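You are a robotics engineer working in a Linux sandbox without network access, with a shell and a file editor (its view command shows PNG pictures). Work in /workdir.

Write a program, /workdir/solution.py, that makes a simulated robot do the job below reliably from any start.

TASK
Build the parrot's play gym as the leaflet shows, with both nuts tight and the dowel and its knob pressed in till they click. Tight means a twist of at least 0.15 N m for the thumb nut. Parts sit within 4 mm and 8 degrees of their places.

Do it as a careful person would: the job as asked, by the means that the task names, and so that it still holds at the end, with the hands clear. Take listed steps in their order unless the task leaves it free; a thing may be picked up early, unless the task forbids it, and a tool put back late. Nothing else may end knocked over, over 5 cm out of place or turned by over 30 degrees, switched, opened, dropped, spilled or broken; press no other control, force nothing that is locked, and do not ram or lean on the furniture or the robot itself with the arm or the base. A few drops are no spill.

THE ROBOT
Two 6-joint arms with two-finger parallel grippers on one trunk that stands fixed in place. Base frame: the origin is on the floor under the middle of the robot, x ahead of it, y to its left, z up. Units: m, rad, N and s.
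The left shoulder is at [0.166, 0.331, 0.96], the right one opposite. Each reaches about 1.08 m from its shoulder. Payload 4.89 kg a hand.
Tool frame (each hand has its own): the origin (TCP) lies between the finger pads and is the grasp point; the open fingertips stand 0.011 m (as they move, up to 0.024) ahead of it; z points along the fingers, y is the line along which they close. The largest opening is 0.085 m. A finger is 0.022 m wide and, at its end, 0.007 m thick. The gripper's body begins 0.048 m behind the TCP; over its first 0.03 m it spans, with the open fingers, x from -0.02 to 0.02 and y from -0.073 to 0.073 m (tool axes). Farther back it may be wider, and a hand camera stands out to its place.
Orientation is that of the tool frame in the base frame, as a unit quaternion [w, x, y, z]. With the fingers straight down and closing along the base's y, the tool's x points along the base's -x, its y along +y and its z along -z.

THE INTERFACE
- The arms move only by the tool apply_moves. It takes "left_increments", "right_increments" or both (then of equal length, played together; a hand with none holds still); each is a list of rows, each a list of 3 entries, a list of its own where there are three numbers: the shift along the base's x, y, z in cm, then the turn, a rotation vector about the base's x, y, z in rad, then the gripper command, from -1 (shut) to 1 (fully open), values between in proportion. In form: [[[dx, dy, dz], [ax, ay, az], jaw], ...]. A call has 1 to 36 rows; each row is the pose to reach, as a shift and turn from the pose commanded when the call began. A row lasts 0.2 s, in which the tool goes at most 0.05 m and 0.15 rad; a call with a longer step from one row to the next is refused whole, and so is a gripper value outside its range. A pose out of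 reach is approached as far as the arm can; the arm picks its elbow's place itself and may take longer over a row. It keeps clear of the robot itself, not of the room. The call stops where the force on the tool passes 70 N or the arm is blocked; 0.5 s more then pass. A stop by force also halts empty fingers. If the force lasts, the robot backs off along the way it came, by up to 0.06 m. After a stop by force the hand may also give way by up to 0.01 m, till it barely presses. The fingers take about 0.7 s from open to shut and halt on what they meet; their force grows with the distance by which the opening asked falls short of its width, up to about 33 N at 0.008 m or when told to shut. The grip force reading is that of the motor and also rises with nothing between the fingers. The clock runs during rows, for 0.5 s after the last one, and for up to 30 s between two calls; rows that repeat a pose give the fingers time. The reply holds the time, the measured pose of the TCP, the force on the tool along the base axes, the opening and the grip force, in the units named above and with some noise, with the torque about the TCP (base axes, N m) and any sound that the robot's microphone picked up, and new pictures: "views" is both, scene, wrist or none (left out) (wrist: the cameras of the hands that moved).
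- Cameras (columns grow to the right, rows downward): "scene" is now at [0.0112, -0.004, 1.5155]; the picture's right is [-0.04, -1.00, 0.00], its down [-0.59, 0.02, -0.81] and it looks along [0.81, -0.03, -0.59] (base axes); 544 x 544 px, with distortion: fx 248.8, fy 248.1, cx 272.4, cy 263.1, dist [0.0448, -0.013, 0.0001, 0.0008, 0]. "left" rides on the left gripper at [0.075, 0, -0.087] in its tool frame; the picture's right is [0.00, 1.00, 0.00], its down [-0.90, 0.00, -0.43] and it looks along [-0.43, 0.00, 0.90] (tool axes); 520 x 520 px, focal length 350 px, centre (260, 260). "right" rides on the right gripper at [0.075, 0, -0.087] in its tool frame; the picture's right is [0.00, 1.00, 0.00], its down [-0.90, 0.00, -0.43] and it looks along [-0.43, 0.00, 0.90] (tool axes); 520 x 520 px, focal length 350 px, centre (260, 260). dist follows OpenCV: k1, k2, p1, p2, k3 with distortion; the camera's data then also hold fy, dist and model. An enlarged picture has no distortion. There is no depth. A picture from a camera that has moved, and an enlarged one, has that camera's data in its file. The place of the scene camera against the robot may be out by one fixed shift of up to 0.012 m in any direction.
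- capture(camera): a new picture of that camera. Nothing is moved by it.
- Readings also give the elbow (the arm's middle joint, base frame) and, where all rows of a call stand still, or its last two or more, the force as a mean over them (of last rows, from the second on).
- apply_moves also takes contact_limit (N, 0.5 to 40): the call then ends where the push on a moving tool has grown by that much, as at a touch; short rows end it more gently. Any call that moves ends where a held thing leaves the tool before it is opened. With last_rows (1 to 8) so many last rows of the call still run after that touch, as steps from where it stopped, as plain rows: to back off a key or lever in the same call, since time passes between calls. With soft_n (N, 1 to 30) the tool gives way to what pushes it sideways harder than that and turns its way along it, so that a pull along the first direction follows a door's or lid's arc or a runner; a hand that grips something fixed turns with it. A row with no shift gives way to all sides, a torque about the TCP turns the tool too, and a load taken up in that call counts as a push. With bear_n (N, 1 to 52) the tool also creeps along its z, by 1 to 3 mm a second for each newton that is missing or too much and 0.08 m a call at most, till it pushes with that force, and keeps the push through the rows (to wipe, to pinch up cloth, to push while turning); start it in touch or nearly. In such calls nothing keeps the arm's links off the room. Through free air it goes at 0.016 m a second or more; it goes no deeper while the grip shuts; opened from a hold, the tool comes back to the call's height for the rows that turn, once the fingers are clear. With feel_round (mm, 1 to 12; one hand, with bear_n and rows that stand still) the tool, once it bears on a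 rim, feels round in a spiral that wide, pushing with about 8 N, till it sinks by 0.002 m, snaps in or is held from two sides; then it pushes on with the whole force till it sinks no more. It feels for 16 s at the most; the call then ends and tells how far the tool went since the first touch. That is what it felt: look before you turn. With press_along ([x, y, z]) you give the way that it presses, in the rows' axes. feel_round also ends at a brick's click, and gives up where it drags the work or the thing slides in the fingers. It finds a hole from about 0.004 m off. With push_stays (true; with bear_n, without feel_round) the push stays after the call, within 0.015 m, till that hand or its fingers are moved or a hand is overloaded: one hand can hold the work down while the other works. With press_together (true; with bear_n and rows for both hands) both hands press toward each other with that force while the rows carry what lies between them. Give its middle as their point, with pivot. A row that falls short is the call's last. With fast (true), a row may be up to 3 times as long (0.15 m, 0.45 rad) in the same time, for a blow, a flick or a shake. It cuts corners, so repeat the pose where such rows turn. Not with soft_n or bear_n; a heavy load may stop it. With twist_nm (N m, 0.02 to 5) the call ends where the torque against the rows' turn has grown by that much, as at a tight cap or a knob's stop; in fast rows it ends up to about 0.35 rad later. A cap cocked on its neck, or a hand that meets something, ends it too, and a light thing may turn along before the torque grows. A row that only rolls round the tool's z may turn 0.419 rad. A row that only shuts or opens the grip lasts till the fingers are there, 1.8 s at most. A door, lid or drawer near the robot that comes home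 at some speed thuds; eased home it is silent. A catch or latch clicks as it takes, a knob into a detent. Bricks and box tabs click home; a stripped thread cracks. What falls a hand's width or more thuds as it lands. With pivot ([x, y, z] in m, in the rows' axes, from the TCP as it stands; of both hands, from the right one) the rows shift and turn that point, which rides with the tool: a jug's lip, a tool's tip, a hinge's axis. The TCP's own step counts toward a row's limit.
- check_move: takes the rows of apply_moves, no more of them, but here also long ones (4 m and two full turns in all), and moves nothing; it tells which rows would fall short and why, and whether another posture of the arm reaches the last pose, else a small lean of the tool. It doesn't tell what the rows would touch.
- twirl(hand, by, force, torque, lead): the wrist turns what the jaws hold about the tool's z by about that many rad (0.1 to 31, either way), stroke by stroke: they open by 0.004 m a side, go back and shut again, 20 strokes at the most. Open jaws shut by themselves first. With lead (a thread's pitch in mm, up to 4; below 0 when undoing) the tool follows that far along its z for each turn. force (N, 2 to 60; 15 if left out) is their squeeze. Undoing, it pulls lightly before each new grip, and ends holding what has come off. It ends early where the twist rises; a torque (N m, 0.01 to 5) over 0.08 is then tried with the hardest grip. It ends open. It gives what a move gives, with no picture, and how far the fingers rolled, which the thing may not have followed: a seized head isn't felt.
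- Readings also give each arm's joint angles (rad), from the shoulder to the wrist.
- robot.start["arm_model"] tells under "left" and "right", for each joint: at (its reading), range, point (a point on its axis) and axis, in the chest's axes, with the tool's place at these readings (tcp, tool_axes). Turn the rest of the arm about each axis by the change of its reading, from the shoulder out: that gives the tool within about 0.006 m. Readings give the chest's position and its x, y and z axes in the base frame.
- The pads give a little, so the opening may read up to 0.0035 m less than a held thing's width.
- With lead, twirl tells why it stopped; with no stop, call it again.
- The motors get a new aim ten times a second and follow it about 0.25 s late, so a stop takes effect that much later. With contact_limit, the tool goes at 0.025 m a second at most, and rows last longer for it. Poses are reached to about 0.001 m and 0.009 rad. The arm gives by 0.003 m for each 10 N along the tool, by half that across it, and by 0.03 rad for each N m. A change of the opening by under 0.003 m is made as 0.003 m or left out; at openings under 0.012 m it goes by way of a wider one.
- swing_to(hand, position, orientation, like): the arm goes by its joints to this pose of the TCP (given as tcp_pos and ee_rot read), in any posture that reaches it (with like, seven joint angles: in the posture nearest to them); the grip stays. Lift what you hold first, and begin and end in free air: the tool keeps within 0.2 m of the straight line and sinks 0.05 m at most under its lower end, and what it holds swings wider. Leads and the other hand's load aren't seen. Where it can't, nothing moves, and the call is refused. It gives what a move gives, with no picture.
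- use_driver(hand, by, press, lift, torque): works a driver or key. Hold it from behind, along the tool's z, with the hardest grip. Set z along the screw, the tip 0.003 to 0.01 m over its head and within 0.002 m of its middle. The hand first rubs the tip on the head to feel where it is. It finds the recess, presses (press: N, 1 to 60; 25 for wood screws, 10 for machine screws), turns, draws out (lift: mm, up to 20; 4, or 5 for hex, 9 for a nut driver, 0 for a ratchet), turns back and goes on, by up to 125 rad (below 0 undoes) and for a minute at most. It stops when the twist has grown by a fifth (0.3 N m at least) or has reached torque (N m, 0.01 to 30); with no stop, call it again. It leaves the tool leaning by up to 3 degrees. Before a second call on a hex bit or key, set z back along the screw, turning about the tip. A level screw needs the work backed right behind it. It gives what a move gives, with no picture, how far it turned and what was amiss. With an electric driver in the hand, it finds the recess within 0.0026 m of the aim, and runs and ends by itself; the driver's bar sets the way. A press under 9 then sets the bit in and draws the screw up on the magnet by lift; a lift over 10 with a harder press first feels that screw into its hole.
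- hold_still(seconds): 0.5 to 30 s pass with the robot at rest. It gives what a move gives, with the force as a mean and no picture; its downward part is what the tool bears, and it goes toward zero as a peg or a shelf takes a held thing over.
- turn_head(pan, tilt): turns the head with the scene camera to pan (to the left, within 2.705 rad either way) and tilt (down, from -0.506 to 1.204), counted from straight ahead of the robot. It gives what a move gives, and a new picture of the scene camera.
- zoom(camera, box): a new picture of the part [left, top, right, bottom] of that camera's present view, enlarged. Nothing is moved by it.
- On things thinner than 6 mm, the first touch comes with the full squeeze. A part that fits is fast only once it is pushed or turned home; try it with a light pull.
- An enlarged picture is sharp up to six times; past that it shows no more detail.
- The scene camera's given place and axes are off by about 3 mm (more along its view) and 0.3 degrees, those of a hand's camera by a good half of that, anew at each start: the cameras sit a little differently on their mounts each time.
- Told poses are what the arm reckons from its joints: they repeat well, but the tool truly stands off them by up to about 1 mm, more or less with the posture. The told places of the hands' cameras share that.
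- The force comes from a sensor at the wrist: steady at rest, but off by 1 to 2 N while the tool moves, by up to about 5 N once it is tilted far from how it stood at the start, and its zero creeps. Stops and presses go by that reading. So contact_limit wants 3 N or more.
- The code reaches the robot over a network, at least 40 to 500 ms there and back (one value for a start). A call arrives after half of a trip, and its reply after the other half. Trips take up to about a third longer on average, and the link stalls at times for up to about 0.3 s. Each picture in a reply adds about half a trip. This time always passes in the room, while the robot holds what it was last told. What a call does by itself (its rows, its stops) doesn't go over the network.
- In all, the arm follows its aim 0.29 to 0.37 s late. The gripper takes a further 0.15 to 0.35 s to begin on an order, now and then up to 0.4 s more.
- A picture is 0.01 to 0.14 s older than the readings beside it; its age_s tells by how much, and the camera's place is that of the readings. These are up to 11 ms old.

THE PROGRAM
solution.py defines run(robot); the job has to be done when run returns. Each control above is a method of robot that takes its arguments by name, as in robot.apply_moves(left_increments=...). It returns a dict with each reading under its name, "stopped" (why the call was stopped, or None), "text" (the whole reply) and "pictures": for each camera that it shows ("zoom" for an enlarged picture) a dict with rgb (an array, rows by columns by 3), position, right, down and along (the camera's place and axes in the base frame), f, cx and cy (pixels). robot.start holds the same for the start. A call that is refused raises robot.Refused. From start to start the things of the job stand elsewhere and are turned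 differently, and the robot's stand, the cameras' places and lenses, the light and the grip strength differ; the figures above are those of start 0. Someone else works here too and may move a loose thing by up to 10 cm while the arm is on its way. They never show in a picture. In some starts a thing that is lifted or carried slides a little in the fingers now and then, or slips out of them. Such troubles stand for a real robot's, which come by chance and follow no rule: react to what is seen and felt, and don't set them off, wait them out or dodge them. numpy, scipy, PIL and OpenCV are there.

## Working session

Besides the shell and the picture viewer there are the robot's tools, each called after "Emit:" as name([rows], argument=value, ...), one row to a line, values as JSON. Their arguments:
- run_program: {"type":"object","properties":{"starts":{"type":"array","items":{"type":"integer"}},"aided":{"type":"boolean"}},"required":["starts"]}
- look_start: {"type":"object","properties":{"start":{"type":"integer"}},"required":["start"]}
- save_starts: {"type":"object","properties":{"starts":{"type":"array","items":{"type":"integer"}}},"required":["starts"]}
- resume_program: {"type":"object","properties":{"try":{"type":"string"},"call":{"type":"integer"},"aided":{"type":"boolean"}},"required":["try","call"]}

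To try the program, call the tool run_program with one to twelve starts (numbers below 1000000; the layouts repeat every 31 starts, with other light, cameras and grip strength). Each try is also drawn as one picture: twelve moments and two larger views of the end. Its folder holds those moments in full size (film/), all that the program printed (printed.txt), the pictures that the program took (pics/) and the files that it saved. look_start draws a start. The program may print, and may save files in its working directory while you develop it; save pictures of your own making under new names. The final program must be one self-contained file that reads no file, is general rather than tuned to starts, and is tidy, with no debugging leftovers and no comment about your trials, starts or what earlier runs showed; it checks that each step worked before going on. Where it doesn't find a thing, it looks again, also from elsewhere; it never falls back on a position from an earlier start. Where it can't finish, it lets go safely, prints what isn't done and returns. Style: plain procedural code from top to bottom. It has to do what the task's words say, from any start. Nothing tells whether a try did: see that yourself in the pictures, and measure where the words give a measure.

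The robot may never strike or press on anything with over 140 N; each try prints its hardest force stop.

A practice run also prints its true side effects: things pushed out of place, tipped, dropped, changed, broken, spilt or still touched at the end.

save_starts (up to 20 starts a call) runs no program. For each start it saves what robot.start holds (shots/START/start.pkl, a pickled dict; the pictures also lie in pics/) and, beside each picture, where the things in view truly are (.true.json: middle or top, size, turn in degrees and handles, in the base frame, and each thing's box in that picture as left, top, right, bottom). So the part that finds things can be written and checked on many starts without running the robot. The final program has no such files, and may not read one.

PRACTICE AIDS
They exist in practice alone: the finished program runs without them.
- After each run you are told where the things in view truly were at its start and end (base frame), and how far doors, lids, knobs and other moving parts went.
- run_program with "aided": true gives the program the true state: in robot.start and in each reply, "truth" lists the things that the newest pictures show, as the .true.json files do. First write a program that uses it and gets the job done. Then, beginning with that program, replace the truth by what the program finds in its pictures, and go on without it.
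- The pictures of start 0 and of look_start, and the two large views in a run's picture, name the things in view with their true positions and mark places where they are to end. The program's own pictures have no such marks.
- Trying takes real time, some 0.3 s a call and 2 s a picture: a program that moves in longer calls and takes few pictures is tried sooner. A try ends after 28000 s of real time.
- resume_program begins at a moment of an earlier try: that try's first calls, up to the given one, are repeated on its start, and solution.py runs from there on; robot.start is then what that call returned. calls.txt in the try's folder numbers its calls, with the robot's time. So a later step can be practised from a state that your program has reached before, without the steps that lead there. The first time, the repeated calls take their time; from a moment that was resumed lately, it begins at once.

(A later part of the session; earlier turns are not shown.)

```bash
cd /workdir && cat src/50_finding.py; cat dev/lib0.py; cat dev/mont.py dev/head.py dev/truth.py
```

```text
# ---------------------------------------------------------------- taking pictures

TINTS = {"table": (0, 0), "wood": (0.35, -0.19), "brown": (0.62, -0.16), "red": (1.1, 0.07), "yellow": (0.33, -0.66),
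         "green": (-0.3, -0.35), "blue": (-0.16, 0.62), "purple": (0.52, 0.68), "orange": (0.76, -0.45),
         "grey": (0.19, 0.12)}       # log(red / green) and log(blue / green), less those of the table top


def told_pose(picture):
    axes = np.c_[picture["right"], picture["down"], picture["along"]]
    return pose(picture["position"], Rotation.from_matrix(axes).as_rotvec())


def as_view(camera, picture):
    view = dict(camera=camera, rgb=picture["rgb"], f=picture["f"], told=told_pose(picture), before=[],
                centre=np.array([picture["cx"], picture["cy"]]) - 0.5)
    view["T"] = view["told"] @ JOB["correction"][camera]
    if camera in HANDS:
        view["tool"] = view["told"] @ inverse(JOB["mount"][camera])
        pads, body = hand_shapes(int(round(float(reading(camera, "opening")) / MM)), False)
        view["before"] = [(pads, view["tool"], 1.2 * MM), (body, view["tool"], 1.5 * MM)]
    return view


def lens(camera, T=None):
    """The camera's whole view, without a picture; for a hand's camera, as from the tool pose T."""
    picture = JOB["lens"][camera]
    view = as_view(camera, picture)
    if camera in HANDS:
        T = tool(camera) if T is None else T
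        view.update(T=T @ JOB["mount"][camera] @ JOB["correction"][camera],
                    before=[(shape, T, grow) for shape, _, grow in view["before"]])
    return view


def look(camera, points=None, margin=0.012):
    """A picture of these points, enlarged as far as they allow."""
    whole = lens(camera)
    size = whole["rgb"].shape[0]
    if points is None:
        return as_view(camera, call("capture", camera=camera)["pictures"][camera])
    pixels, depth = project(whole, points)
    pad = margin * whole["f"] / np.median(depth)
    low, high = np.clip(pixels.min(0) - pad, 0, size), np.clip(pixels.max(0) + pad, 0, size)
    width = int(np.clip((high - low).max(), size / 5.5, size - 2))
    left, top = np.clip((low + high - width) / 2, 0, size - width).astype(int).tolist()
    return as_view(camera, call("zoom", camera=camera, box=[left, top, left + width, top + width])["pictures"]["zoom"])


def viewpoint(hand, target, distance, yaw, pitch):
    """The tool pose from which the hand's camera has the target just clear of the fingers."""
    T = pointing((0, 0, 0), yaw, pitch)
    return shifted(T, target - apply(T @ JOB["mount"][hand], distance * unit([0, -0.12, 1])))


def tints(view):
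    """The index into TINTS of each pixel, and its brightness against the table's."""
    if "tints" not in view:
        logs = np.log(blurred(view, 0.7)[0] + 4)
        values = np.dstack([logs[..., 0] - logs[..., 1], logs[..., 2] - logs[..., 1], logs.max(2)])
        green = (values[..., 0] < -0.08) & (values[..., 0] > -0.4) & (values[..., 1] < 0.03) & (values[..., 1] > -0.3)
        if green.mean() > 0.12 or view["camera"] not in JOB["table tint"]:
            JOB["table tint"][view["camera"]] = np.median(values[green], 0) if green.any() else [-0.2, -0.13, 4.55]
        values -= JOB["table tint"][view["camera"]]
        apart = np.stack([np.hypot(values[..., 0] - a, values[..., 1] - b) for a, b in TINTS.values()])
        view["tints"] = apart.argmin(0), values[..., 2]
    return view["tints"]


def painted(view, colour):
    """Which pixels have this colour."""
    index, light = tints(view)
    mask = index == list(TINTS).index("grey" if colour in ("white", "steel") else colour)
    if colour == "white":
        return mask & (light > 0.3)
    return mask & (light > -0.75) if colour == "steel" else mask


def silhouette(view, shape, T):
    mask = np.zeros(view["rgb"].shape[:2], np.uint8)
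    for corners in shape["corners"]:
        pixels, depth = project(view, apply(T, corners))
        if depth.min() > 0.02:
            cv2.fillConvexPoly(mask, cv2.convexHull(np.round(pixels).astype(np.int32)), 1)
    return mask > 0


def colour_share(view, thing, T, others):
    """How much of the thing is in sight at this pose, and how much of that has its colour."""
    points = apply(T, 0.85 * thing["shape"]["skin"] + 0.15 * thing["shape"]["cores"])
    points = points[::1 + len(points) // 300]
    seen = in_sight(view, points, others)
    if not seen.any():
        return 0.0, 0.0
    u, v = np.round(project(view, points[seen])[0]).astype(int).T
    return seen.mean(), painted(view, thing["colour"])[v, u].mean()


# ---------------------------------------------------------------- finding things

def resting(thing, upright_only=False):
    """The ways in which the thing can lie on a level at the origin, with the turn that repeats each."""
    ways = []
    for T, period in KINDS[thing["kind"]]["rests"][:1 if upright_only else None]:
        cloud = apply(T, thing["shape"]["cloud"])
        ways.append((shifted(T, [*-(cloud.min(0) + cloud.max(0))[:2] / 2, -cloud[:, 2].min()]), period))
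    return ways


def level_under(point):
    """The height of the table, or of the board that lies on it at this place."""
    for name in ("base", "rack"):
        board = THINGS[name]
        if board["T"] is not None and (np.abs(apply(inverse(board["T"]), point)[:2]) < board["shape"]["high"][:2]).all():
            return board["T"][2, 3] + board["shape"]["high"][2]
    return JOB["table"]


def likeness(name, T, view, moves=FLAT_MOVES, trust=None):
    """Fit the thing from this pose; returns the pose and how well the picture bears it out (0 to 1)."""
    thing, others = THINGS[name], solids([name])
    others = [solid for solid in others if solid[0]["size"] > 0.06
              or np.linalg.norm(apply(solid[1], solid[0]["middle"]) - apply(T, thing["shape"]["middle"])) > 0.012]
    T, share, count = refine(thing["shape"], T, [view], moves, others, trust)
    in_view, coloured = colour_share(view, thing, T, others)
    if count < 15 or in_view < 0.2:
        return T, 0.0
    return T, share * min(1.0, coloured / KINDS[thing["kind"]]["tinted"]) * min(1.0, 0.6 + in_view)


def find_in(view, name, upright_only=True):
    """Search the whole view for a thing; returns its likeliest pose and likeness."""
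    thing, others = THINGS[name], solids([name])
    shape, mask = thing["shape"], painted(view, thing["colour"])
    for other_name, other in THINGS.items():
        lies_on = not upright_only and other_name in ("base", "rack")
        if other_name != name and other["T"] is not None and not lies_on and (
                other["colour"] == thing["colour"] or other["kind"] in ("leaflet", "cup", "nut")):
            mask = mask & ~(cv2.dilate(silhouette(view, other["shape"], other["T"]).astype(np.uint8), np.ones((7, 7))) > 0)
    mask = cv2.morphologyEx(mask.astype(np.uint8), cv2.MORPH_OPEN, np.ones((3, 3)))
    count, blobs, stats, _ = cv2.connectedComponentsWithStats(cv2.morphologyEx(mask, cv2.MORPH_CLOSE, np.ones((5, 5))))
    best = (None, 0.0)
    for blob in 1 + np.argsort(-stats[1:, 4])[:8]:
        pixels = np.argwhere(blobs == blob)[:, ::-1]
        level = level_under(on_level(view, pixels.mean(0), JOB["table"] + 0.025))
        for rest, period in resting(thing, upright_only):
            spots = on_level(view, pixels, level + apply(rest, shape["middle"])[2])
            middle = (spots.min(0) + spots.max(0)) / 2
            scale = view["f"] / project(view, middle)[1]
            if not on_table(middle) or len(pixels) < 0.12 * KINDS[thing["kind"]]["area"] * (scale * MM) ** 2:
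                continue
            extent = np.ptp(spots, axis=0)[:2] / 2
            spans = np.minimum(np.abs(extent.max() - shape["size"]) + 0.008, 0.2) * np.ones(2)
            step = float(np.clip(shape["size"] / 25, 1.5 * MM, 4 * MM))
            yaws = np.arange(0, period, np.degrees(2 * step / shape["size"])) if period else [0]
            guesses = [pose([*middle[:2], level]) @ spin(Z, yaw) @ rest for yaw in yaws]
            for T in search(shape, guesses, view, MOVES[:2], spans, step, others):
                T = refine(shape, T, [view], FLAT_MOVES, others, reaches=(2 * step / MM, step / MM))[0]
                best = max(best, likeness(name, T, view), key=lambda found: found[1])
    return best


def on_table(point, margin=0.0):
    return cv2.pointPolygonTest(JOB["table outline"], (float(point[0]), float(point[1])), True) > margin


import numpy as np, cv2, time
from scipy.spatial.transform import Rotation as Rot
S={}
def note(r):
    for h in ("left","right"):
        if h+"_tcp_pos" in r:
            q=r[h+"_ee_rot"]
            S[h]=(np.array(r[h+"_tcp_pos"]),Rot.from_quat([q[1],q[2],q[3],q[0]]).as_matrix())
    S["r"]=r
    return r
JAW={"left":1.0,"right":1.0}
DOWN=np.diag([-1.0,1,-1])
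def ori(yaw=0,pitch=0,roll=0):
    return Rot.from_euler("z",yaw,degrees=True).as_matrix()@Rot.from_euler("y",-pitch,degrees=True).as_matrix()@Rot.from_euler("x",roll,degrees=True).as_matrix()@DOWN
def go(robot,h,p,R=None,jaw=None,step=0.04,**kw):
    if jaw is not None: JAW[h]=jaw
    while True:
        p0,R0=S[h]
        R=R0 if R is None else R
        d=np.array(p)-p0; w=Rot.from_matrix(R@R0.T).as_rotvec()
        n=max(1,int(np.ceil(max(np.linalg.norm(d)/step,np.linalg.norm(w)/0.14))))
        rows=[[list(d*100*i/n),list(w*i/n),JAW[h]] for i in range(1,min(n,35)+1)]
        rows.append(rows[-1])
        r=note(robot.apply_moves(**{h+"_increments":rows},**kw))
        if n<=35 or r["stopped"]: 
            if r["stopped"]: print("STOPPED",r["stopped"])
            return r
def cam_at(robot,h,c,R):
    return go(robot,h,np.array(c)-R@np.array([0.075,0,-0.087]),R)
def ray(p,u,v):
    return p["along"]+p["right"]*(u-p["cx"])/p["f"]+p["down"]*(v-p["cy"])/p["f"]
def onz(p,u,v,z):
    d=ray(p,u,v); return p["position"]+d*(z-p["position"][2])/d[2]
def proj(p,X):
    d=np.array(X)-p["position"]; z=d@p["along"]
    return np.stack([p["cx"]+p["f"]*(d@p["right"])/z,p["cy"]+p["f"]*(d@p["down"])/z],-1)
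def loadpic(path):
    import json
    p={k:(np.array(v) if isinstance(v,list) else v) for k,v in json.load(open(path+".json")).items()}
    p["rgb"]=cv2.imread(path+".png")[...,::-1].copy()
    return p
def ik(h,p,R):
    s=1 if h=="right" else -1
    W=np.array(p)-0.242*R[:,2]; d=W[:2]-[0.06,-0.42*s]
    r=np.sqrt(max(d@d-0.134**2,1e-6)); a=np.arctan2(d[1],d[0])-np.arctan2(0.134*s,r)
    u=np.array([np.cos(a),np.sin(a),0]); v=np.array([-u[1],u[0],0])
    n=np.cross(R[:,2],v); sg=np.linalg.norm(n); n/=sg
    ext=np.hypot(r-0.1*n@u,W[2]-0.96-0.1*n[2])
    q6=np.arctan2(np.cross(n,-R[:,0])@R[:,2],n@-R[:,0])
    return ext,sg,q6
def aim(robot,h,X,dist,yaw,pitch,off=0.0):
    R=ori(yaw,pitch); al=R@np.array([-0.43,0,0.903]); dn=R@np.array([-0.903,0,-0.43])
    d=al+off*dn; d/=np.linalg.norm(d)
    c=np.array(X)-dist*d; p=c-R@np.array([0.075,0,-0.087])
    print("aim",h,p.round(3),np.round(ik(h,p,R),2))
    return go(robot,h,p,R)
def shot(robot,h,X,w):
    p0,R=S[h]; c=p0+R@np.array([0.075,0,-0.087])
    p=dict(position=c,along=R@np.array([-0.43,0,0.903]),down=R@np.array([-0.903,0,-0.43]),right=R[:,1],f=350,cx=260,cy=260)
    u,v=proj(p,X); w=min(259,w*350/((np.array(X)-c)@p["along"]))
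    u=np.clip(u,w,520-w); v=np.clip(v,w,520-w)
    return robot.zoom(camera=h,box=[int(u-w),int(v-w),int(u-w)+int(2*w),int(v-w)+int(2*w)])["pictures"]["zoom"]
def grip(robot,h,w,**kw):
    JAW[h]=float(np.clip(w/0.0425-1,-1,1))
    return note(robot.apply_moves(**{h+"_increments":[[[0,0,0],[0,0,0],JAW[h]]]*2},**kw))
def show(h,tag=""):
    r=S["r"]; print(tag,h,r["time_s"],r[h+"_tcp_pos"],"F",r[h+"_wrist_force"],"T",r[h+"_wrist_torque"],"o",r[h+"_opening"],r[h+"_grip_force"],r["stopped"])
def rectify(p,o,ex,ey,xr,yr,res,grid=0.01):
    xs=np.arange(xr[0],xr[1],res); ys=np.arange(yr[1],yr[0],-res)
    X=np.array(o)+xs[None,:,None]*np.array(ex)+ys[:,None,None]*np.array(ey)
    uv=proj(p,X).astype(np.float32)
    im=cv2.remap(p["rgb"],uv[...,0],uv[...,1],cv2.INTER_CUBIC)[...,::-1].copy()
    if grid:
        g=im.copy()
        for x in np.arange(np.ceil(xr[0]/grid),xr[1]/grid)*grid:
            u=int(round((x-xr[0])/res)); cv2.line(g,(u,0),(u,len(ys)),(255,0,0),1); cv2.putText(im,"%d"%round(x*1000),(u+1,10),0,0.35,(0,0,255),1)
        for y in np.arange(np.ceil(yr[0]/grid),yr[1]/grid)*grid:
            v=int(round((yr[1]-y)/res)); cv2.line(g,(0,v),(len(xs),v),(255,0,0),1); cv2.putText(im,"%d"%round(y*1000),(0,v-1),0,0.35,(0,0,255),1)
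        im=cv2.addWeighted(im,0.75,g,0.25,0)
    return im
import sys, cv2, numpy as np, glob
# mont.py out cols scale [r] files...
out=sys.argv[1]; cols=int(sys.argv[2]); size=int(sys.argv[3]); fs=sys.argv[4:]
rot=False
if fs[0]=='r': rot=True; fs=fs[1:]
ims=[]
for f in fs:
    im=cv2.imread(f)
    if rot: im=im[::-1,::-1].copy()
    s=size/max(im.shape[:2])
    im=cv2.resize(im,None,fx=s,fy=s,interpolation=cv2.INTER_AREA if s<1 else cv2.INTER_CUBIC)
    c=np.zeros((size,size,3),np.uint8); c[:im.shape[0],:im.shape[1]]=im[:size,:size]
    cv2.putText(c,f.split('/')[-1][:-4],(3,14),0,0.45,(0,0,255),1)
    ims.append(c)
while len(ims)%cols: ims.append(np.zeros_like(ims[0]))
cv2.imwrite(out,np.vstack([np.hstack(ims[i:i+cols]) for i in range(0,len(ims),cols)]))
import functools
import itertools
import cv2
import numpy as np
from scipy.optimize import least_squares
from scipy.spatial import ConvexHull
from scipy.spatial.transform import Rotation
MM=0.001
FULL_OPENING=0.085
import json
def truth(s):
    T=json.load(open(f'/workdir/shots/{s%31}/pics/000_scene.true.json'))['things']
    for c in('left','right'):
        for t in json.load(open(f'/workdir/shots/{s%31}/pics/000_{c}.true.json'))['things']:
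            if not any(t['name']==u['name'] and t['centre']==u['centre'] for u in T): T.append(t)
    return T
```

```bash
cd /workdir && python dev/mont.py dev/a.png 2 800 runs/005_start0/pics/006_scene.png runs/005_start0/pics/007_zoom.png runs/005_start0/pics/008_zoom.png runs/005_start0/pics/009_zoom.png; ls runs/005_start0/pics runs/004_start1/pics runs/007_start1/pics | head -150; cat runs/005_start0/pics/008_zoom.json; cat runs/005_start0/pics/006_scene.json
```

```text
runs/004_start1/pics:
000_left.json
000_left.png
000_right.json
000_right.png
000_scene.json
000_scene.png
003_left.json
003_left.png
004_zoom.json
004_zoom.png
005_zoom.json
005_zoom.png
006_zoom.json
006_zoom.png
007_zoom.json
007_zoom.png
009_zoom.json
009_zoom.png
010_zoom.json
010_zoom.png
011_zoom.json
011_zoom.png
012_zoom.json
012_zoom.png
013_zoom.json
013_zoom.png
014_zoom.json
014_zoom.png
015_zoom.json
015_zoom.png
016_zoom.json
016_zoom.png

runs/005_start0/pics:
000_left.json
000_left.png
000_right.json
000_right.png
000_scene.json
000_scene.png
006_scene.json
006_scene.png
007_zoom.json
007_zoom.png
008_zoom.json
008_zoom.png
009_zoom.json
009_zoom.png
010_zoom.json
010_zoom.png

runs/007_start1/pics:
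000_left.json
000_left.png
000_right.json
000_right.png
000_scene.json
000_scene.png
006_zoom.json
006_zoom.png
008_zoom.json
008_zoom.png
011_zoom.json
011_zoom.png
013_zoom.json
013_zoom.png
016_zoom.json
016_zoom.png
018_zoom.json
018_zoom.png
021_zoom.json
021_zoom.png
023_zoom.json
023_zoom.png
026_zoom.json
026_zoom.png
028_zoom.json
028_zoom.png
031_zoom.json
031_zoom.png
033_zoom.json
033_zoom.png
036_zoom.json
036_zoom.png
038_zoom.json
038_zoom.png
041_zoom.json
041_zoom.png
043_zoom.json
043_zoom.png
046_zoom.json
046_zoom.png
048_zoom.json
048_zoom.png
051_zoom.json
051_zoom.png
053_zoom.json
053_zoom.png
056_zoom.json
056_zoom.png
058_zoom.json
058_zoom.png
061_zoom.json
061_zoom.png
063_zoom.json
063_zoom.png
066_zoom.json
066_zoom.png
070_zoom.json
070_zoom.png
073_zoom.json
073_zoom.png
075_zoom.json
075_zoom.png
078_zoom.json
078_zoom.png
081_zoom.json
081_zoom.png
084_left.json
084_left.png
086_left.json
086_left.png
089_left.json
089_left.png
091_left.json
091_left.png
093_left.json
093_left.png
098_zoom.json
098_zoom.png
101_zoom.json
101_zoom.png
103_zoom.json
103_zoom.png
107_zoom.json
107_zoom.png
109_zoom.json
109_zoom.png
111_zoom.json
111_zoom.png
114_zoom.json
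114_zoom.png
118_zoom.json
118_zoom.png
121_zoom.json
121_zoom.png
123_zoom.json
123_zoom.png
125_zoom.json
{"position": [0.0071, -0.0, 1.5065], "right": [-0.0005, -1.0, 0.0], "down": [-0.6602, 0.0003, -0.7511], "along": [0.7511, -0.0004, -0.6602], "f": 1110.2, "cx": 692.6, "cy": 250.1, "age_s": 0.02}{"position": [0.0071, -0.0, 1.5065], "right": [-0.0005, -1.0, 0.0], "down": [-0.6601, 0.0003, -0.7511], "along": [0.7511, -0.0004, -0.6601], "f": 248.8, "cx": 272.4, "cy": 263.1, "fy": 248.1, "dist": [0.0448, -0.013, 0.0001, 0.0008, 0], "model": "radial", "age_s": 0.022}
```

View /workdir/dev/a.png

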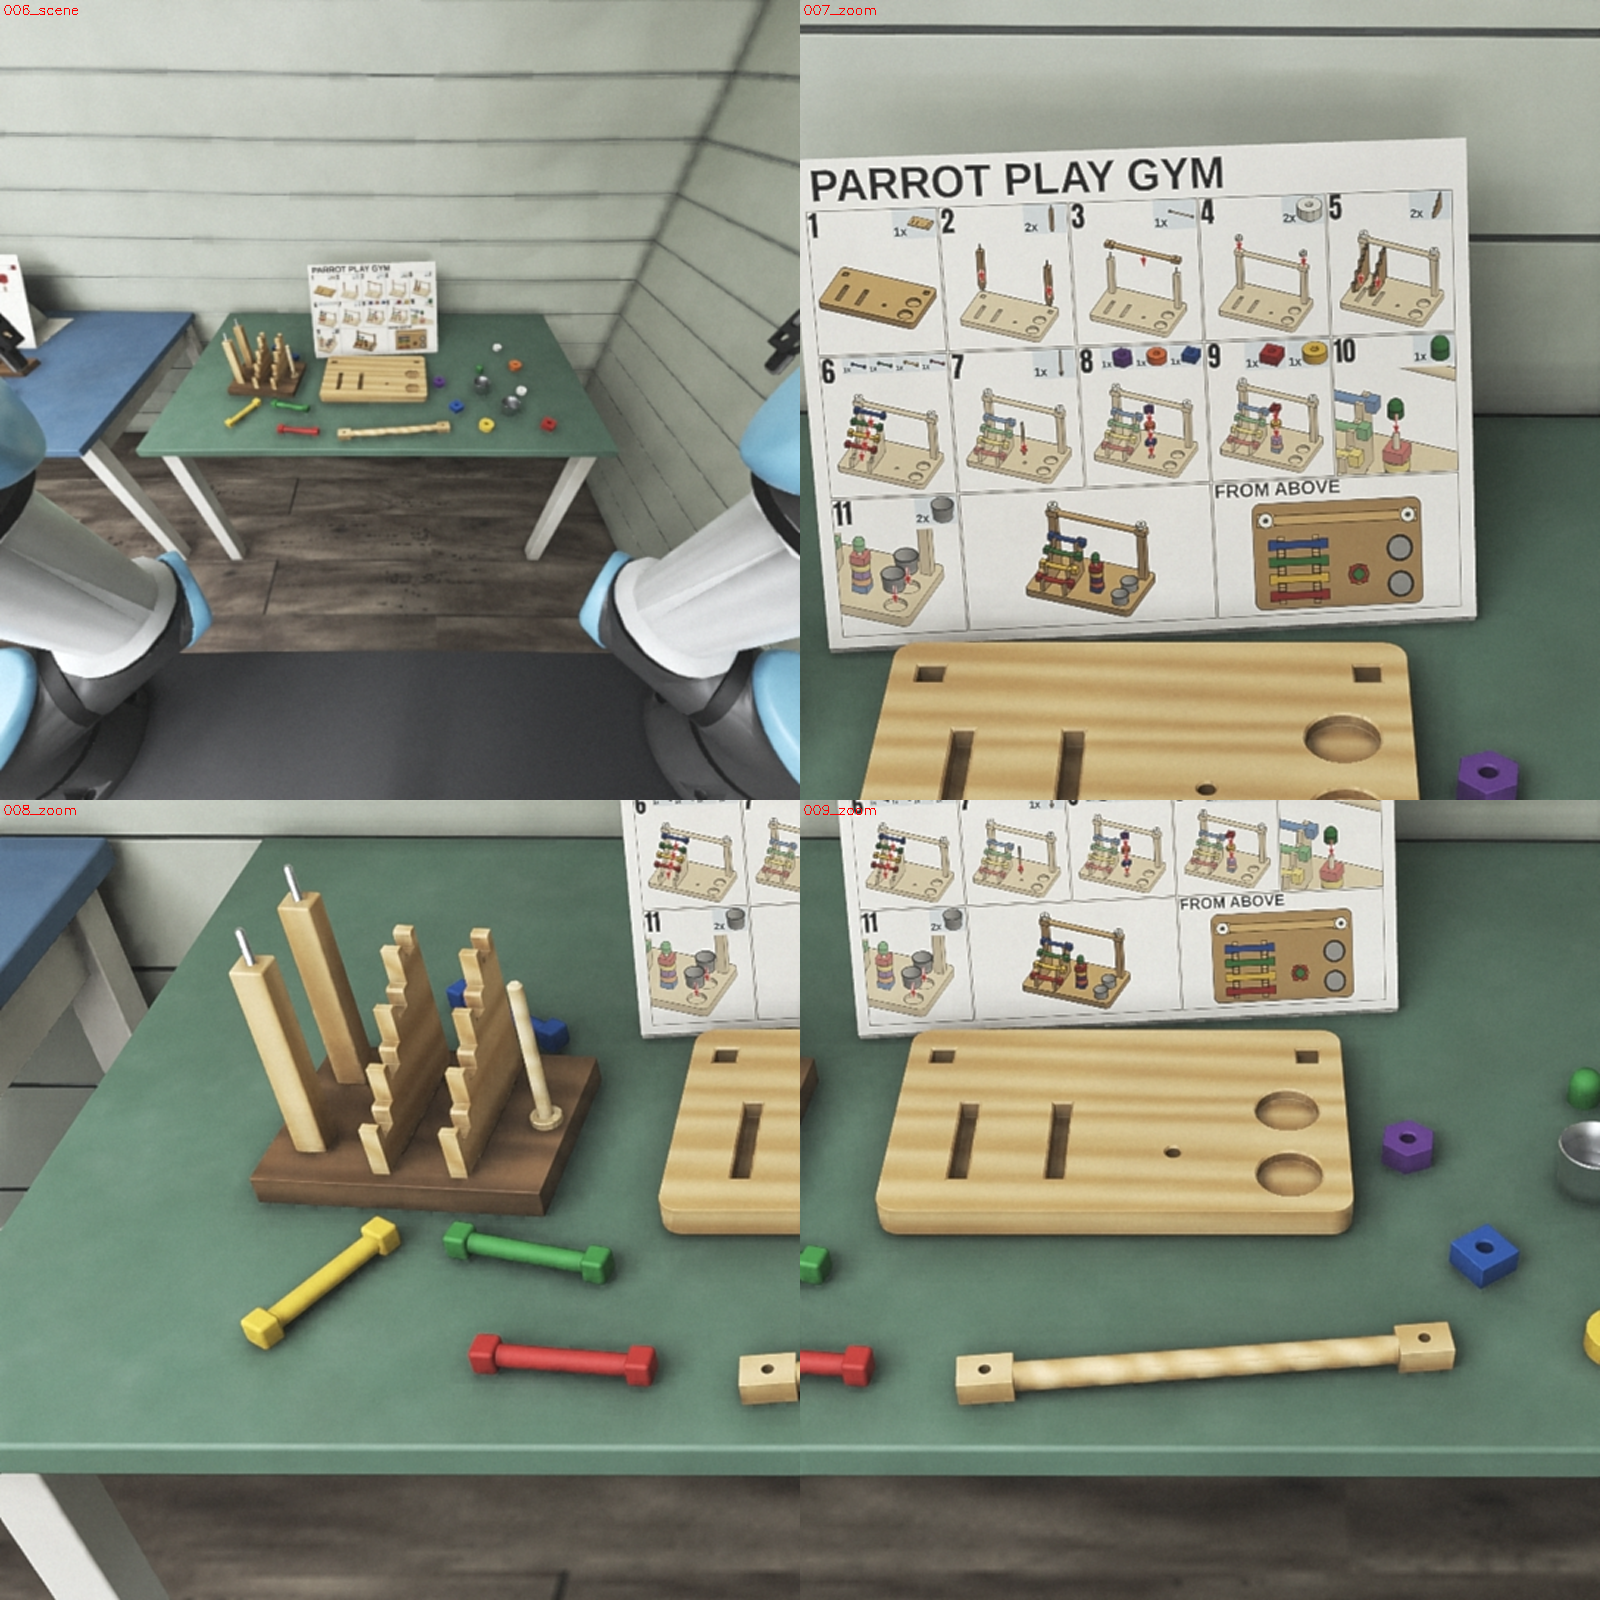

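```bash
cd /workdir && python dev/mont.py dev/a.png 3 560 r runs/004_start1/pics/009_zoom.png runs/004_start1/pics/01[0-6]_zoom.png; python - <<'E'
import json
d=json.load(open('/workdir/shots/0/pics/000_scene.true.json'))
print(d.keys())
for t in d['things']: print(t)
for k in d:
    if k!='things': print(k,d[k])
E
```

```text
dict_keys(['time_s', 'things'])
{'name': 'play gym base', 'centre': [0.889, 0.073, 0.752], 'size': [0.32, 0.2, 0.025], 'yaw': -90.0, 'tilt': 0, 'foot_top_z': [0.74, 0.765], 'box': [208, 267, 282, 300]}
{'name': 'perch post', 'centre': [0.86, 0.479, 0.841], 'size': [0.022, 0.022, 0.193], 'yaw': -94.0, 'tilt': 0, 'foot_top_z': [0.745, 0.938], 'box': [140, 255, 157, 290]}
{'name': 'perch post', 'centre': [0.934, 0.474, 0.841], 'size': [0.022, 0.022, 0.193], 'yaw': -94.0, 'tilt': 0, 'foot_top_z': [0.745, 0.938], 'box': [148, 245, 163, 279]}
{'name': 'long perch', 'centre': [0.67, 0.01, 0.749], 'size': [0.304, 0.024, 0.018], 'yaw': -84.0, 'tilt': 0, 'foot_top_z': [0.74, 0.758], 'box': [220, 312, 298, 328]}
{'name': 'ladder side', 'centre': [0.891, 0.421, 0.814], 'size': [0.012, 0.128, 0.13], 'yaw': -94.0, 'tilt': 0, 'foot_top_z': [0.749, 0.879], 'box': [161, 254, 176, 292]}
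{'name': 'ladder side', 'centre': [0.887, 0.367, 0.814], 'size': [0.012, 0.128, 0.13], 'yaw': -94.0, 'tilt': 0, 'foot_top_z': [0.749, 0.879], 'box': [173, 254, 187, 293]}
{'name': 'red rung', 'centre': [0.671, 0.272, 0.749], 'size': [0.113, 0.019, 0.019], 'yaw': -95.0, 'tilt': 0, 'foot_top_z': [0.74, 0.759], 'box': [178, 317, 208, 325]}
{'name': 'yellow rung', 'centre': [0.738, 0.44, 0.749], 'size': [0.113, 0.019, 0.019], 'yaw': -31.0, 'tilt': 0, 'foot_top_z': [0.74, 0.759], 'box': [141, 300, 167, 322]}
{'name': 'green rung', 'centre': [0.765, 0.314, 0.749], 'size': [0.113, 0.019, 0.019], 'yaw': -103.0, 'tilt': 0, 'foot_top_z': [0.74, 0.759], 'box': [174, 300, 201, 309]}
{'name': 'blue rung', 'centre': [1.026, 0.389, 0.749], 'size': [0.113, 0.019, 0.019], 'yaw': -122.0, 'tilt': 0, 'foot_top_z': [0.74, 0.759], 'box': [175, 262, 194, 273]}
{'name': 'blue chew block', 'centre': [0.764, -0.171, 0.749], 'size': [0.032, 0.032, 0.018], 'yaw': 35.0, 'tilt': 0, 'foot_top_z': [0.74, 0.758], 'box': [297, 296, 307, 307]}
{'name': 'orange chew wheel', 'centre': [0.96, -0.388, 0.748], 'size': [0.038, 0.038, 0.016], 'yaw': -40.0, 'tilt': 0, 'foot_top_z': [0.74, 0.756]}
{'name': 'purple chew block', 'centre': [0.873, -0.13, 0.749], 'size': [0.04, 0.035, 0.018], 'yaw': -68.0, 'tilt': 0, 'foot_top_z': [0.74, 0.758], 'box': [286, 281, 293, 289]}
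{'name': 'yellow chew wheel', 'centre': [0.692, -0.246, 0.748], 'size': [0.038, 0.038, 0.016], 'yaw': -127.0, 'tilt': 0, 'foot_top_z': [0.74, 0.756], 'box': [318, 309, 328, 318]}
{'name': 'red chew block', 'centre': [0.694, -0.418, 0.749], 'size': [0.032, 0.032, 0.018], 'yaw': -127.0, 'tilt': 0, 'foot_top_z': [0.74, 0.758], 'box': [359, 307, 370, 318]}
{'name': 'feed cup', 'centre': [0.845, -0.255, 0.758], 'size': [0.05, 0.05, 0.036], 'yaw': 152.0, 'tilt': 0, 'foot_top_z': [0.74, 0.776], 'box': [313, 280, 324, 293]}
time_s 0.0
```

View /workdir/dev/a.png

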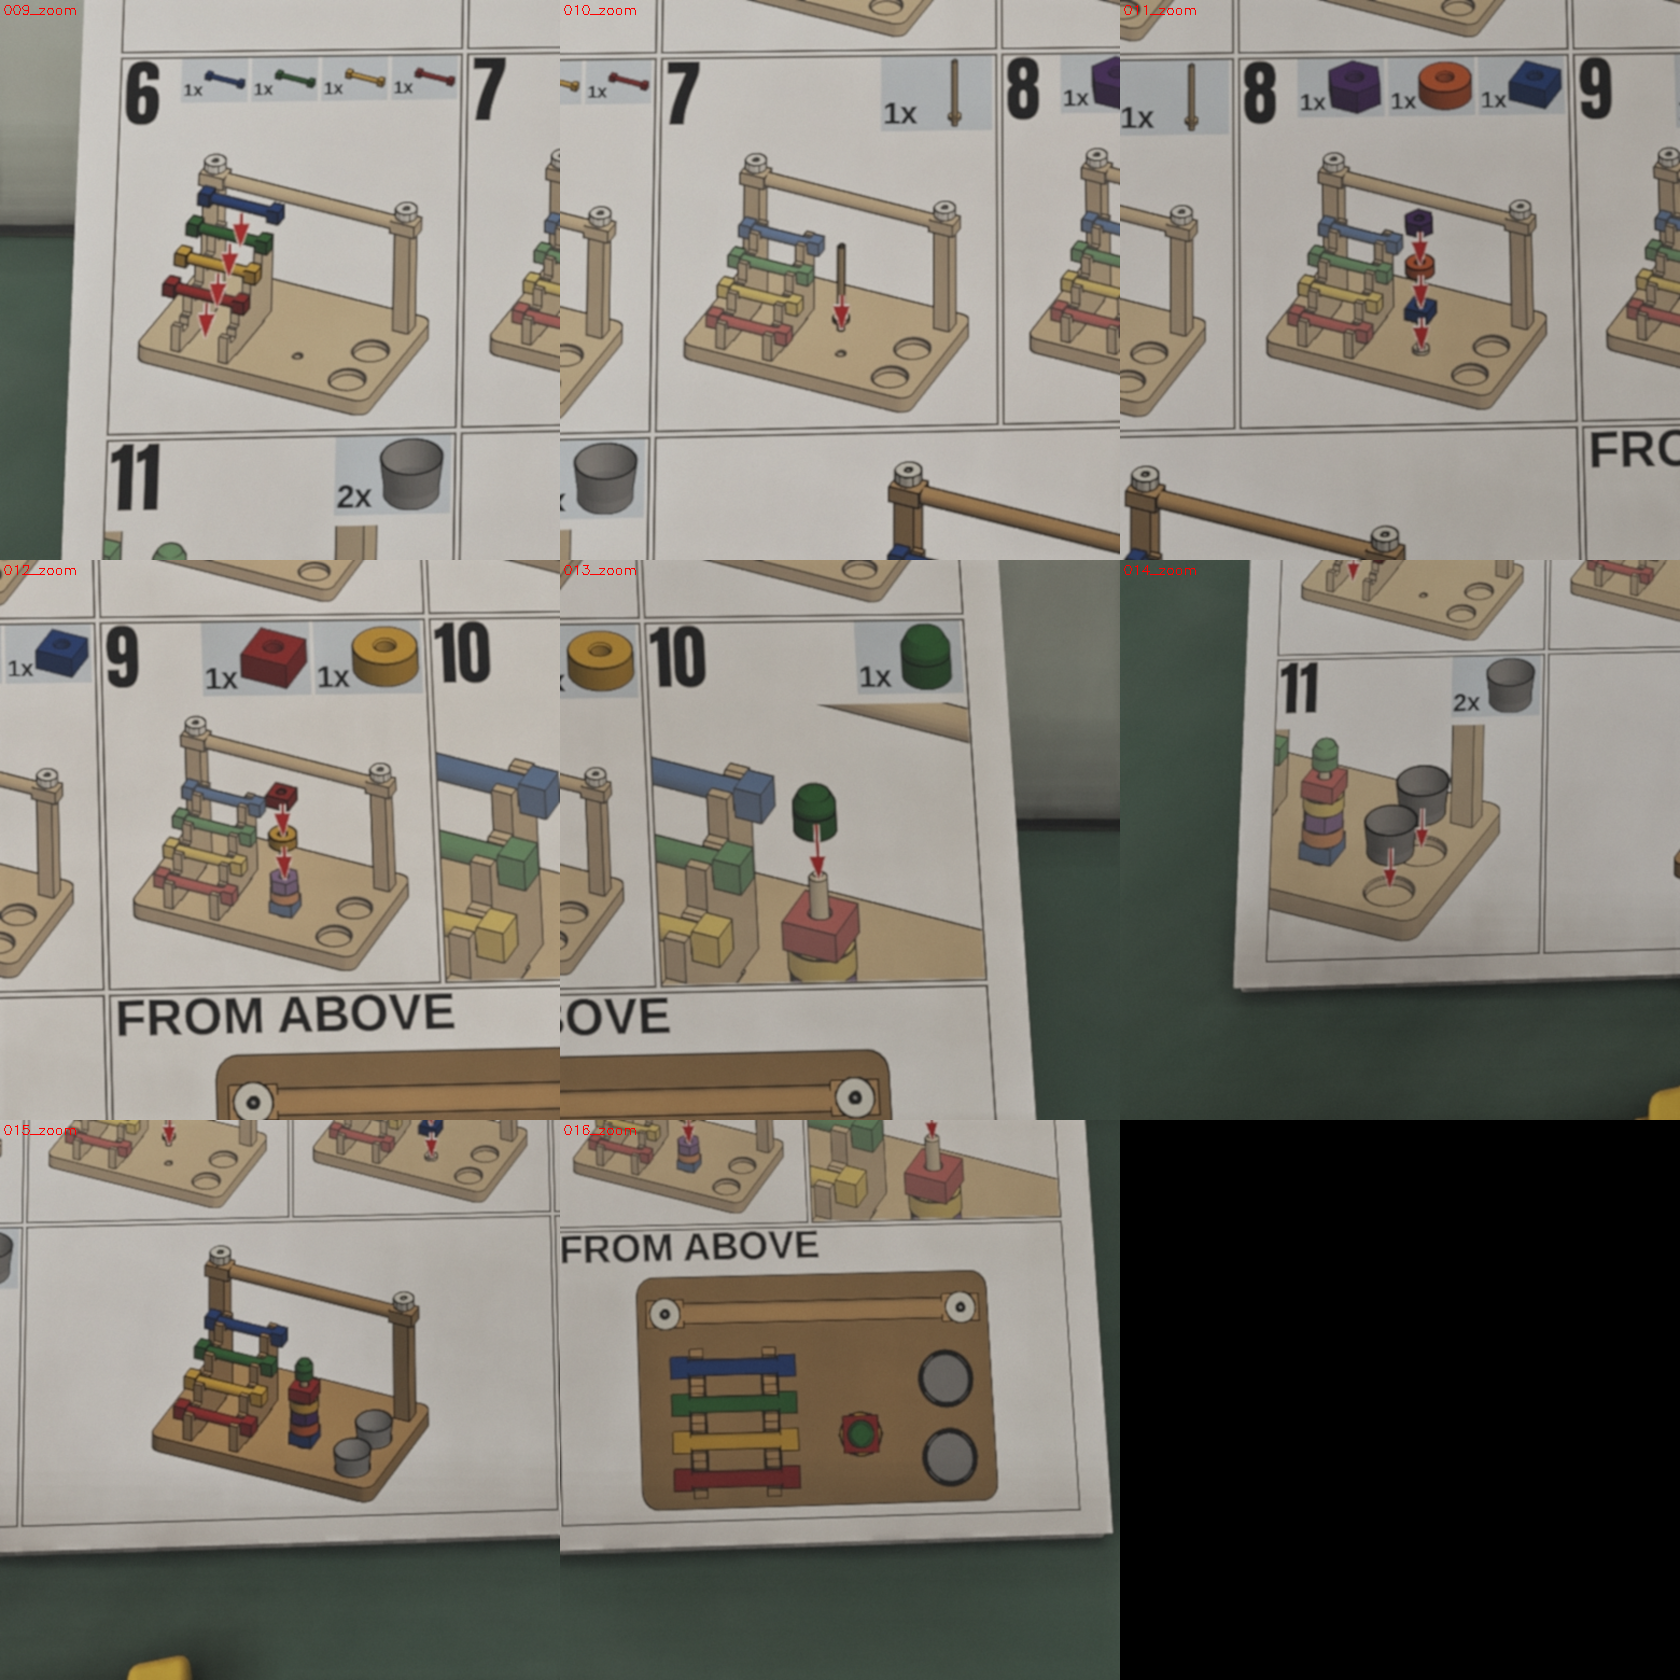

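```bash
cd /workdir && python - <<'E'
import cv2,numpy as np
def crop(n,x0,y0,w):
    im=cv2.imread(f'runs/004_start1/pics/{n}_zoom.png')[::-1,::-1]
    s=im.shape[0]/560
    c=im[int(y0*s):int((y0+w)*s),int(x0*s):int((x0+w)*s)]
    return cv2.resize(c,(500,500),interpolation=cv2.INTER_CUBIC)
ims=[crop('016',265,280,70),crop('014',130,170,150),crop('015',245,220,120),crop('011',240,200,160),crop('011',190,45,260),crop('012',200,45,230)]
cv2.imwrite('dev/a.png',cv2.convertScaleAbs(np.vstack([np.hstack(ims[:3]),np.hstack(ims[3:])]),alpha=1.5))
E
```

```text
(no output)
```

View /workdir/dev/a.png

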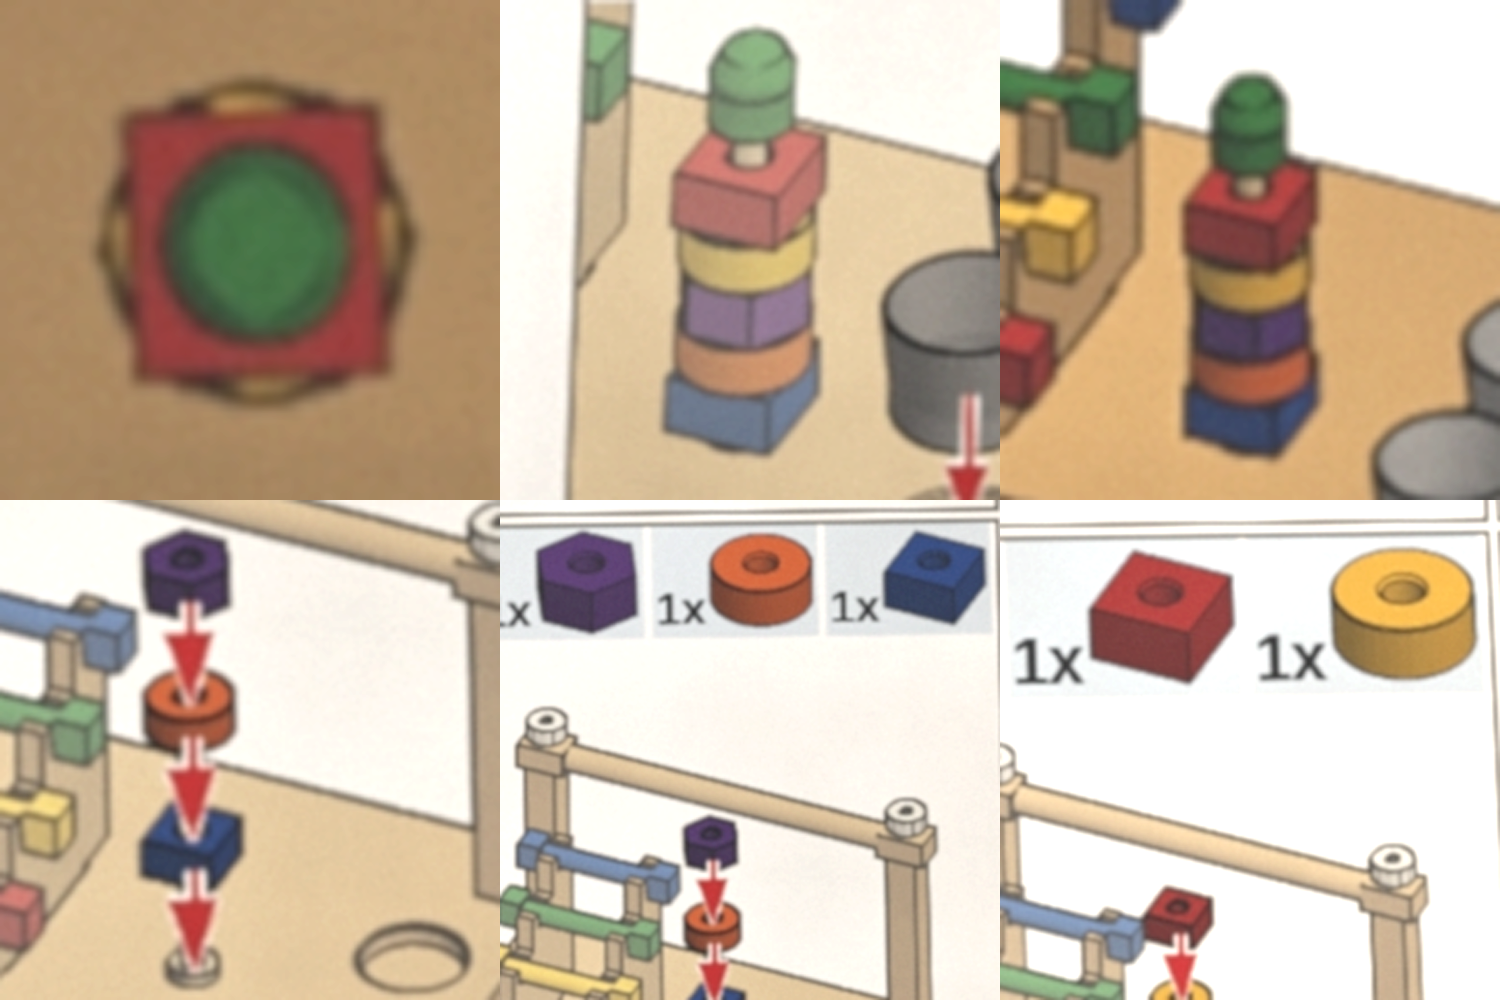

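```bash
cd /workdir && cat dev/geofit.py | head -80; cat runs/007_start1/calls.txt | head -5; python - <<'E'
import pickle
s=pickle.load(open('/workdir/shots/0/start.pkl','rb'))
for k,v in s.items():
    if k=='pictures': print(k,{c:{a:(b if a!='rgb' else b.shape) for a,b in p.items()} for c,p in v.items()})
    elif k not in('text','arm_model'): print(k,v)
import cv2
print(cv2.imread('/workdir/runs/005_start0/pics/008_zoom.png').shape,cv2.imread('/workdir/runs/007_start1/pics/008_zoom.png').shape)
E
```

```text
import pickle, sys
for f in ('dev/head.py','src/10_geometry.py','src/30_vision.py'): exec(open(f).read())
from scipy.spatial import cKDTree
def mkview(p,cal=np.eye(4)):
    T=np.eye(4); T[:3,:3]=Rotation.from_matrix(np.c_[p['right'],p['down'],p['along']]).as_matrix(); T[:3,3]=p['position']
    return dict(T=T@cal,f=p['f'],centre=np.array([p['cx'],p['cy']])-0.5,rgb=p['rgb'],before=[])
def draw(view,items,flip=True,size=None):
    im=view['rgb'][...,::-1].copy()
    for sh,T in items:
        e=outline(sh,T,view,[(s,t,0) for s,t in items if t is not T])
        o,s=edge_offsets(view,e,0.0006)
        for p,oo,ss in zip(e['pixels'],o,s):
            cv2.circle(im,tuple(np.round(p*16).astype(int)),14,(0,0,255) if ss<0.2 else (255,0,0),-1,cv2.LINE_AA,4)
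    if flip: im=im[::-1,::-1].copy()
    return cv2.resize(im,(size,size),interpolation=cv2.INTER_AREA) if size else im
E=np.eye(6)
def corr(build,par,Ts,views,reach):
    return
def b_base(p):
    cx,cy,r=p['bx']-p['br'],p['by']-p['br'],p['br']
    a=np.radians(np.arange(0,91,15))
    ol=[(sx*(cx+r*np.cos(t)),sy*(cy+r*np.sin(t))) for sx in(-1,1) for sy in(-1,1) for t in a]
    m=[]
    for s in(1,-1): m+=mouth(oblong(p['px'],s*p['py'],p['pw'],p['pw']),25,p['ch'])
    for y in(p['s1'],p['s2']): m+=mouth(oblong(p['sx'],y,p['sl'],p['sw']),25,p['ch'])
    m+=mouth(circle(p['dx'],p['dy'],p['dr']),25,p['ch'])
    for x in (p['c1'],p['c2']): m+=mouth(circle(x,p['cy'],p['cr'],48),25,p['ch'])
    return make_shape([slab(ol,(0,25),[0,1,2])],m,mesh=50)
def bundle(build,par,free,groups,cal,calfree,nuis,reaches=(2,1,0.6,0.5),moves=(0,1,5)):
    """groups: list of [T, [(hand,pic)], others]"""
    par=dict(par); nv=sum(len(g[1]) for g in groups); shift=np.zeros((nv,3)); hands=sorted(calfree)
    def unpack(x):
        p=dict(par); i=0
        for k in free: p[k]=par[k]+x[i]; i+=1
        Ts=[]
        for g in groups:
            d=np.zeros(6); d[list(moves)]=x[i:i+len(moves)]; i+=len(moves)
            Ts.append(moved(g[0],E,d*[MM,MM,MM,.01,.01,.01],g[0][:3,3]))
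        c=dict(cal)
        for h in hands: c[h]=cal[h]@pose(x[i:i+3]*MM,x[i+3:i+6]*.003); i+=6
        return p,Ts,c,shift+x[i:].reshape(nv,3)*MM
    for reach in reaches:
        n=len(free)+len(moves)*len(groups)+6*len(hands)+3*nv
        cache={}
        def allviews(x):
            p,Ts,c,sh=unpack(x); key=tuple(p.values())
            if key not in cache: cache[key]=build(p)
            k=0
            for g,T in zip(groups,Ts):
                for h,pic in g[1]:
                    v=mkview(pic,c[h]); v['T'][:3,3]+=sh[k]; k+=1
                    yield cache[key],T,v,g[2]
        obs=[]
        for sh,T,v,oth in allviews(np.zeros(n)):
            e=outline(sh,T,v,oth); o,s=edge_offsets(v,e,reach*MM); k=s>0.3
            obs.append((e['pixels'][k]+(o*e['scale'])[k,None]*e['normals'][k],e['pixels'][k],e['normals'][k],s[k]))
        def res(x):
            r=[]
            for (sh,T,v,oth),(q,q0,nn,s) in zip(allviews(x),obs):
                e=outline(sh,T,v); sc=np.median(e['scale'])*MM
                f=lambda P,N: np.c_[P/sc,3*(N[:,0]**2-N[:,1]**2),6*N[:,0]*N[:,1]]
                i=cKDTree(f(e['pixels'],e['normals'])).query(f(q0,nn))[1]
                N=e['normals'][i]*np.sign((e['normals'][i]*nn).sum(1))[:,None]
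                r.append(((q-e['pixels'][i])*N).sum(1)/e['scale'][i]/MM*s)
            return np.concatenate(r)
        r0=res(np.zeros(n)); J=[]
        for j in range(n):
            d=(res(np.eye(n)[j]*0.004)-r0)/0.004; d[np.abs(d)>6]=0; J.append(d)
        J=np.array(J).T
        pri=np.r_[np.full(n-3*nv,0.003),np.full(3*nv,(0.5/nuis)**2)]; x0=np.r_[np.zeros(n-3*nv),shift.ravel()/MM]
        x=np.zeros(n)
        for _ in range(8):
            w=1/(1+((r0+J@x)/(0.3*reach))**2)**2
            x=-np.linalg.solve(J.T@(w[:,None]*J)+np.diag(pri),J.T@(w*r0)+pri*x0)
        par,Ts,cal,shift=unpack(x)
        for g,T in zip(groups,Ts): g[0]=T
    print('n',len(r0),'mad',np.median(np.abs(r0+J@x)).round(3),{k:round(float(par[k]),2) for k in free})
    return par,cal,shift
if __name__=='__main__':
    np.set_printoptions(precision=2,suppress=True,linewidth=150)
1 1.5 s apply_moves
2 2.8 s apply_moves
3 5.0 s apply_moves
4 7.4 s apply_moves
5 7.5 s zoom
stopped None
time_s 0.0
left_tcp_pos [0.4045, 0.6221, 1.0473]
left_ee_rot [0.0, 0.001, 1.0, 0.001]
left_wrist_force [0.0, 0.0, 0.0]
left_wrist_torque [0.0, 0.0, 0.0]
left_opening 0.0852
left_grip_force 0.0
left_joint angles [-0.873, -0.255, 0.0, 2.037, 1.782, 1.573, -0.873]
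left_elbow [-0.004, 0.333, 1.3711]
right_tcp_pos [0.5867, -0.1683, 0.9899]
right_ee_rot [-0.001, 0.0, 1.0, 0.0]
right_wrist_force [0.0, 0.0, 0.0]
right_wrist_torque [0.0, 0.0, 0.0]
right_opening 0.0852
right_grip_force 0.0
right_joint angles [0.215, 0.244, 0.0, 1.693, 1.936, 1.571, 0.213]
right_elbow [0.1591, -0.391, 1.372]
chest position [0.0, 0.0002, 0.9599]
chest axes [[1.0, -0.0004, 0.0], [0.0004, 1.0, 0.0], [0.0, 0.0, 1.0]]
head pan, tilt [-0.042, 0.627]
pictures {'scene': {'position': array([ 0.0112, -0.004 ,  1.5155]), 'right': array([-0.0416, -0.9991,  0.    ]), 'down': array([-0.586 ,  0.0244, -0.81  ]), 'along': array([ 0.8093, -0.0337, -0.5865]), 'f': 248.8, 'cx': 272.4, 'cy': 263.1, 'fy': 248.1, 'dist': array([ 0.0448, -0.013 ,  0.0001,  0.0008,  0.    ]), 'model': 'radial', 'age_s': 0.041, 'rgb': (544, 544, 3)}, 'right': {'position': array([ 0.5118, -0.1688,  1.0776]), 'right': array([-3.0e-04,  1.0e+00, -1.9e-03]), 'down': array([0.9029, 0.001 , 0.4297]), 'along': array([ 0.4297, -0.0016, -0.9029]), 'f': 349.5, 'cx': 260.0, 'cy': 260.0, 'age_s': 0.029, 'rgb': (520, 520, 3)}, 'left': {'position': array([0.3293, 0.6215, 1.1341]), 'right': array([1.8e-03, 1.0e+00, 3.0e-04]), 'down': array([ 0.9027, -0.0018,  0.4302]), 'along': array([ 4.302e-01, -5.000e-04, -9.027e-01]), 'f': 349.5, 'cx': 260.0, 'cy': 260.0, 'age_s': 0.034, 'rgb': (520, 520, 3)}}
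(544, 544, 3) (520, 520, 3)
```

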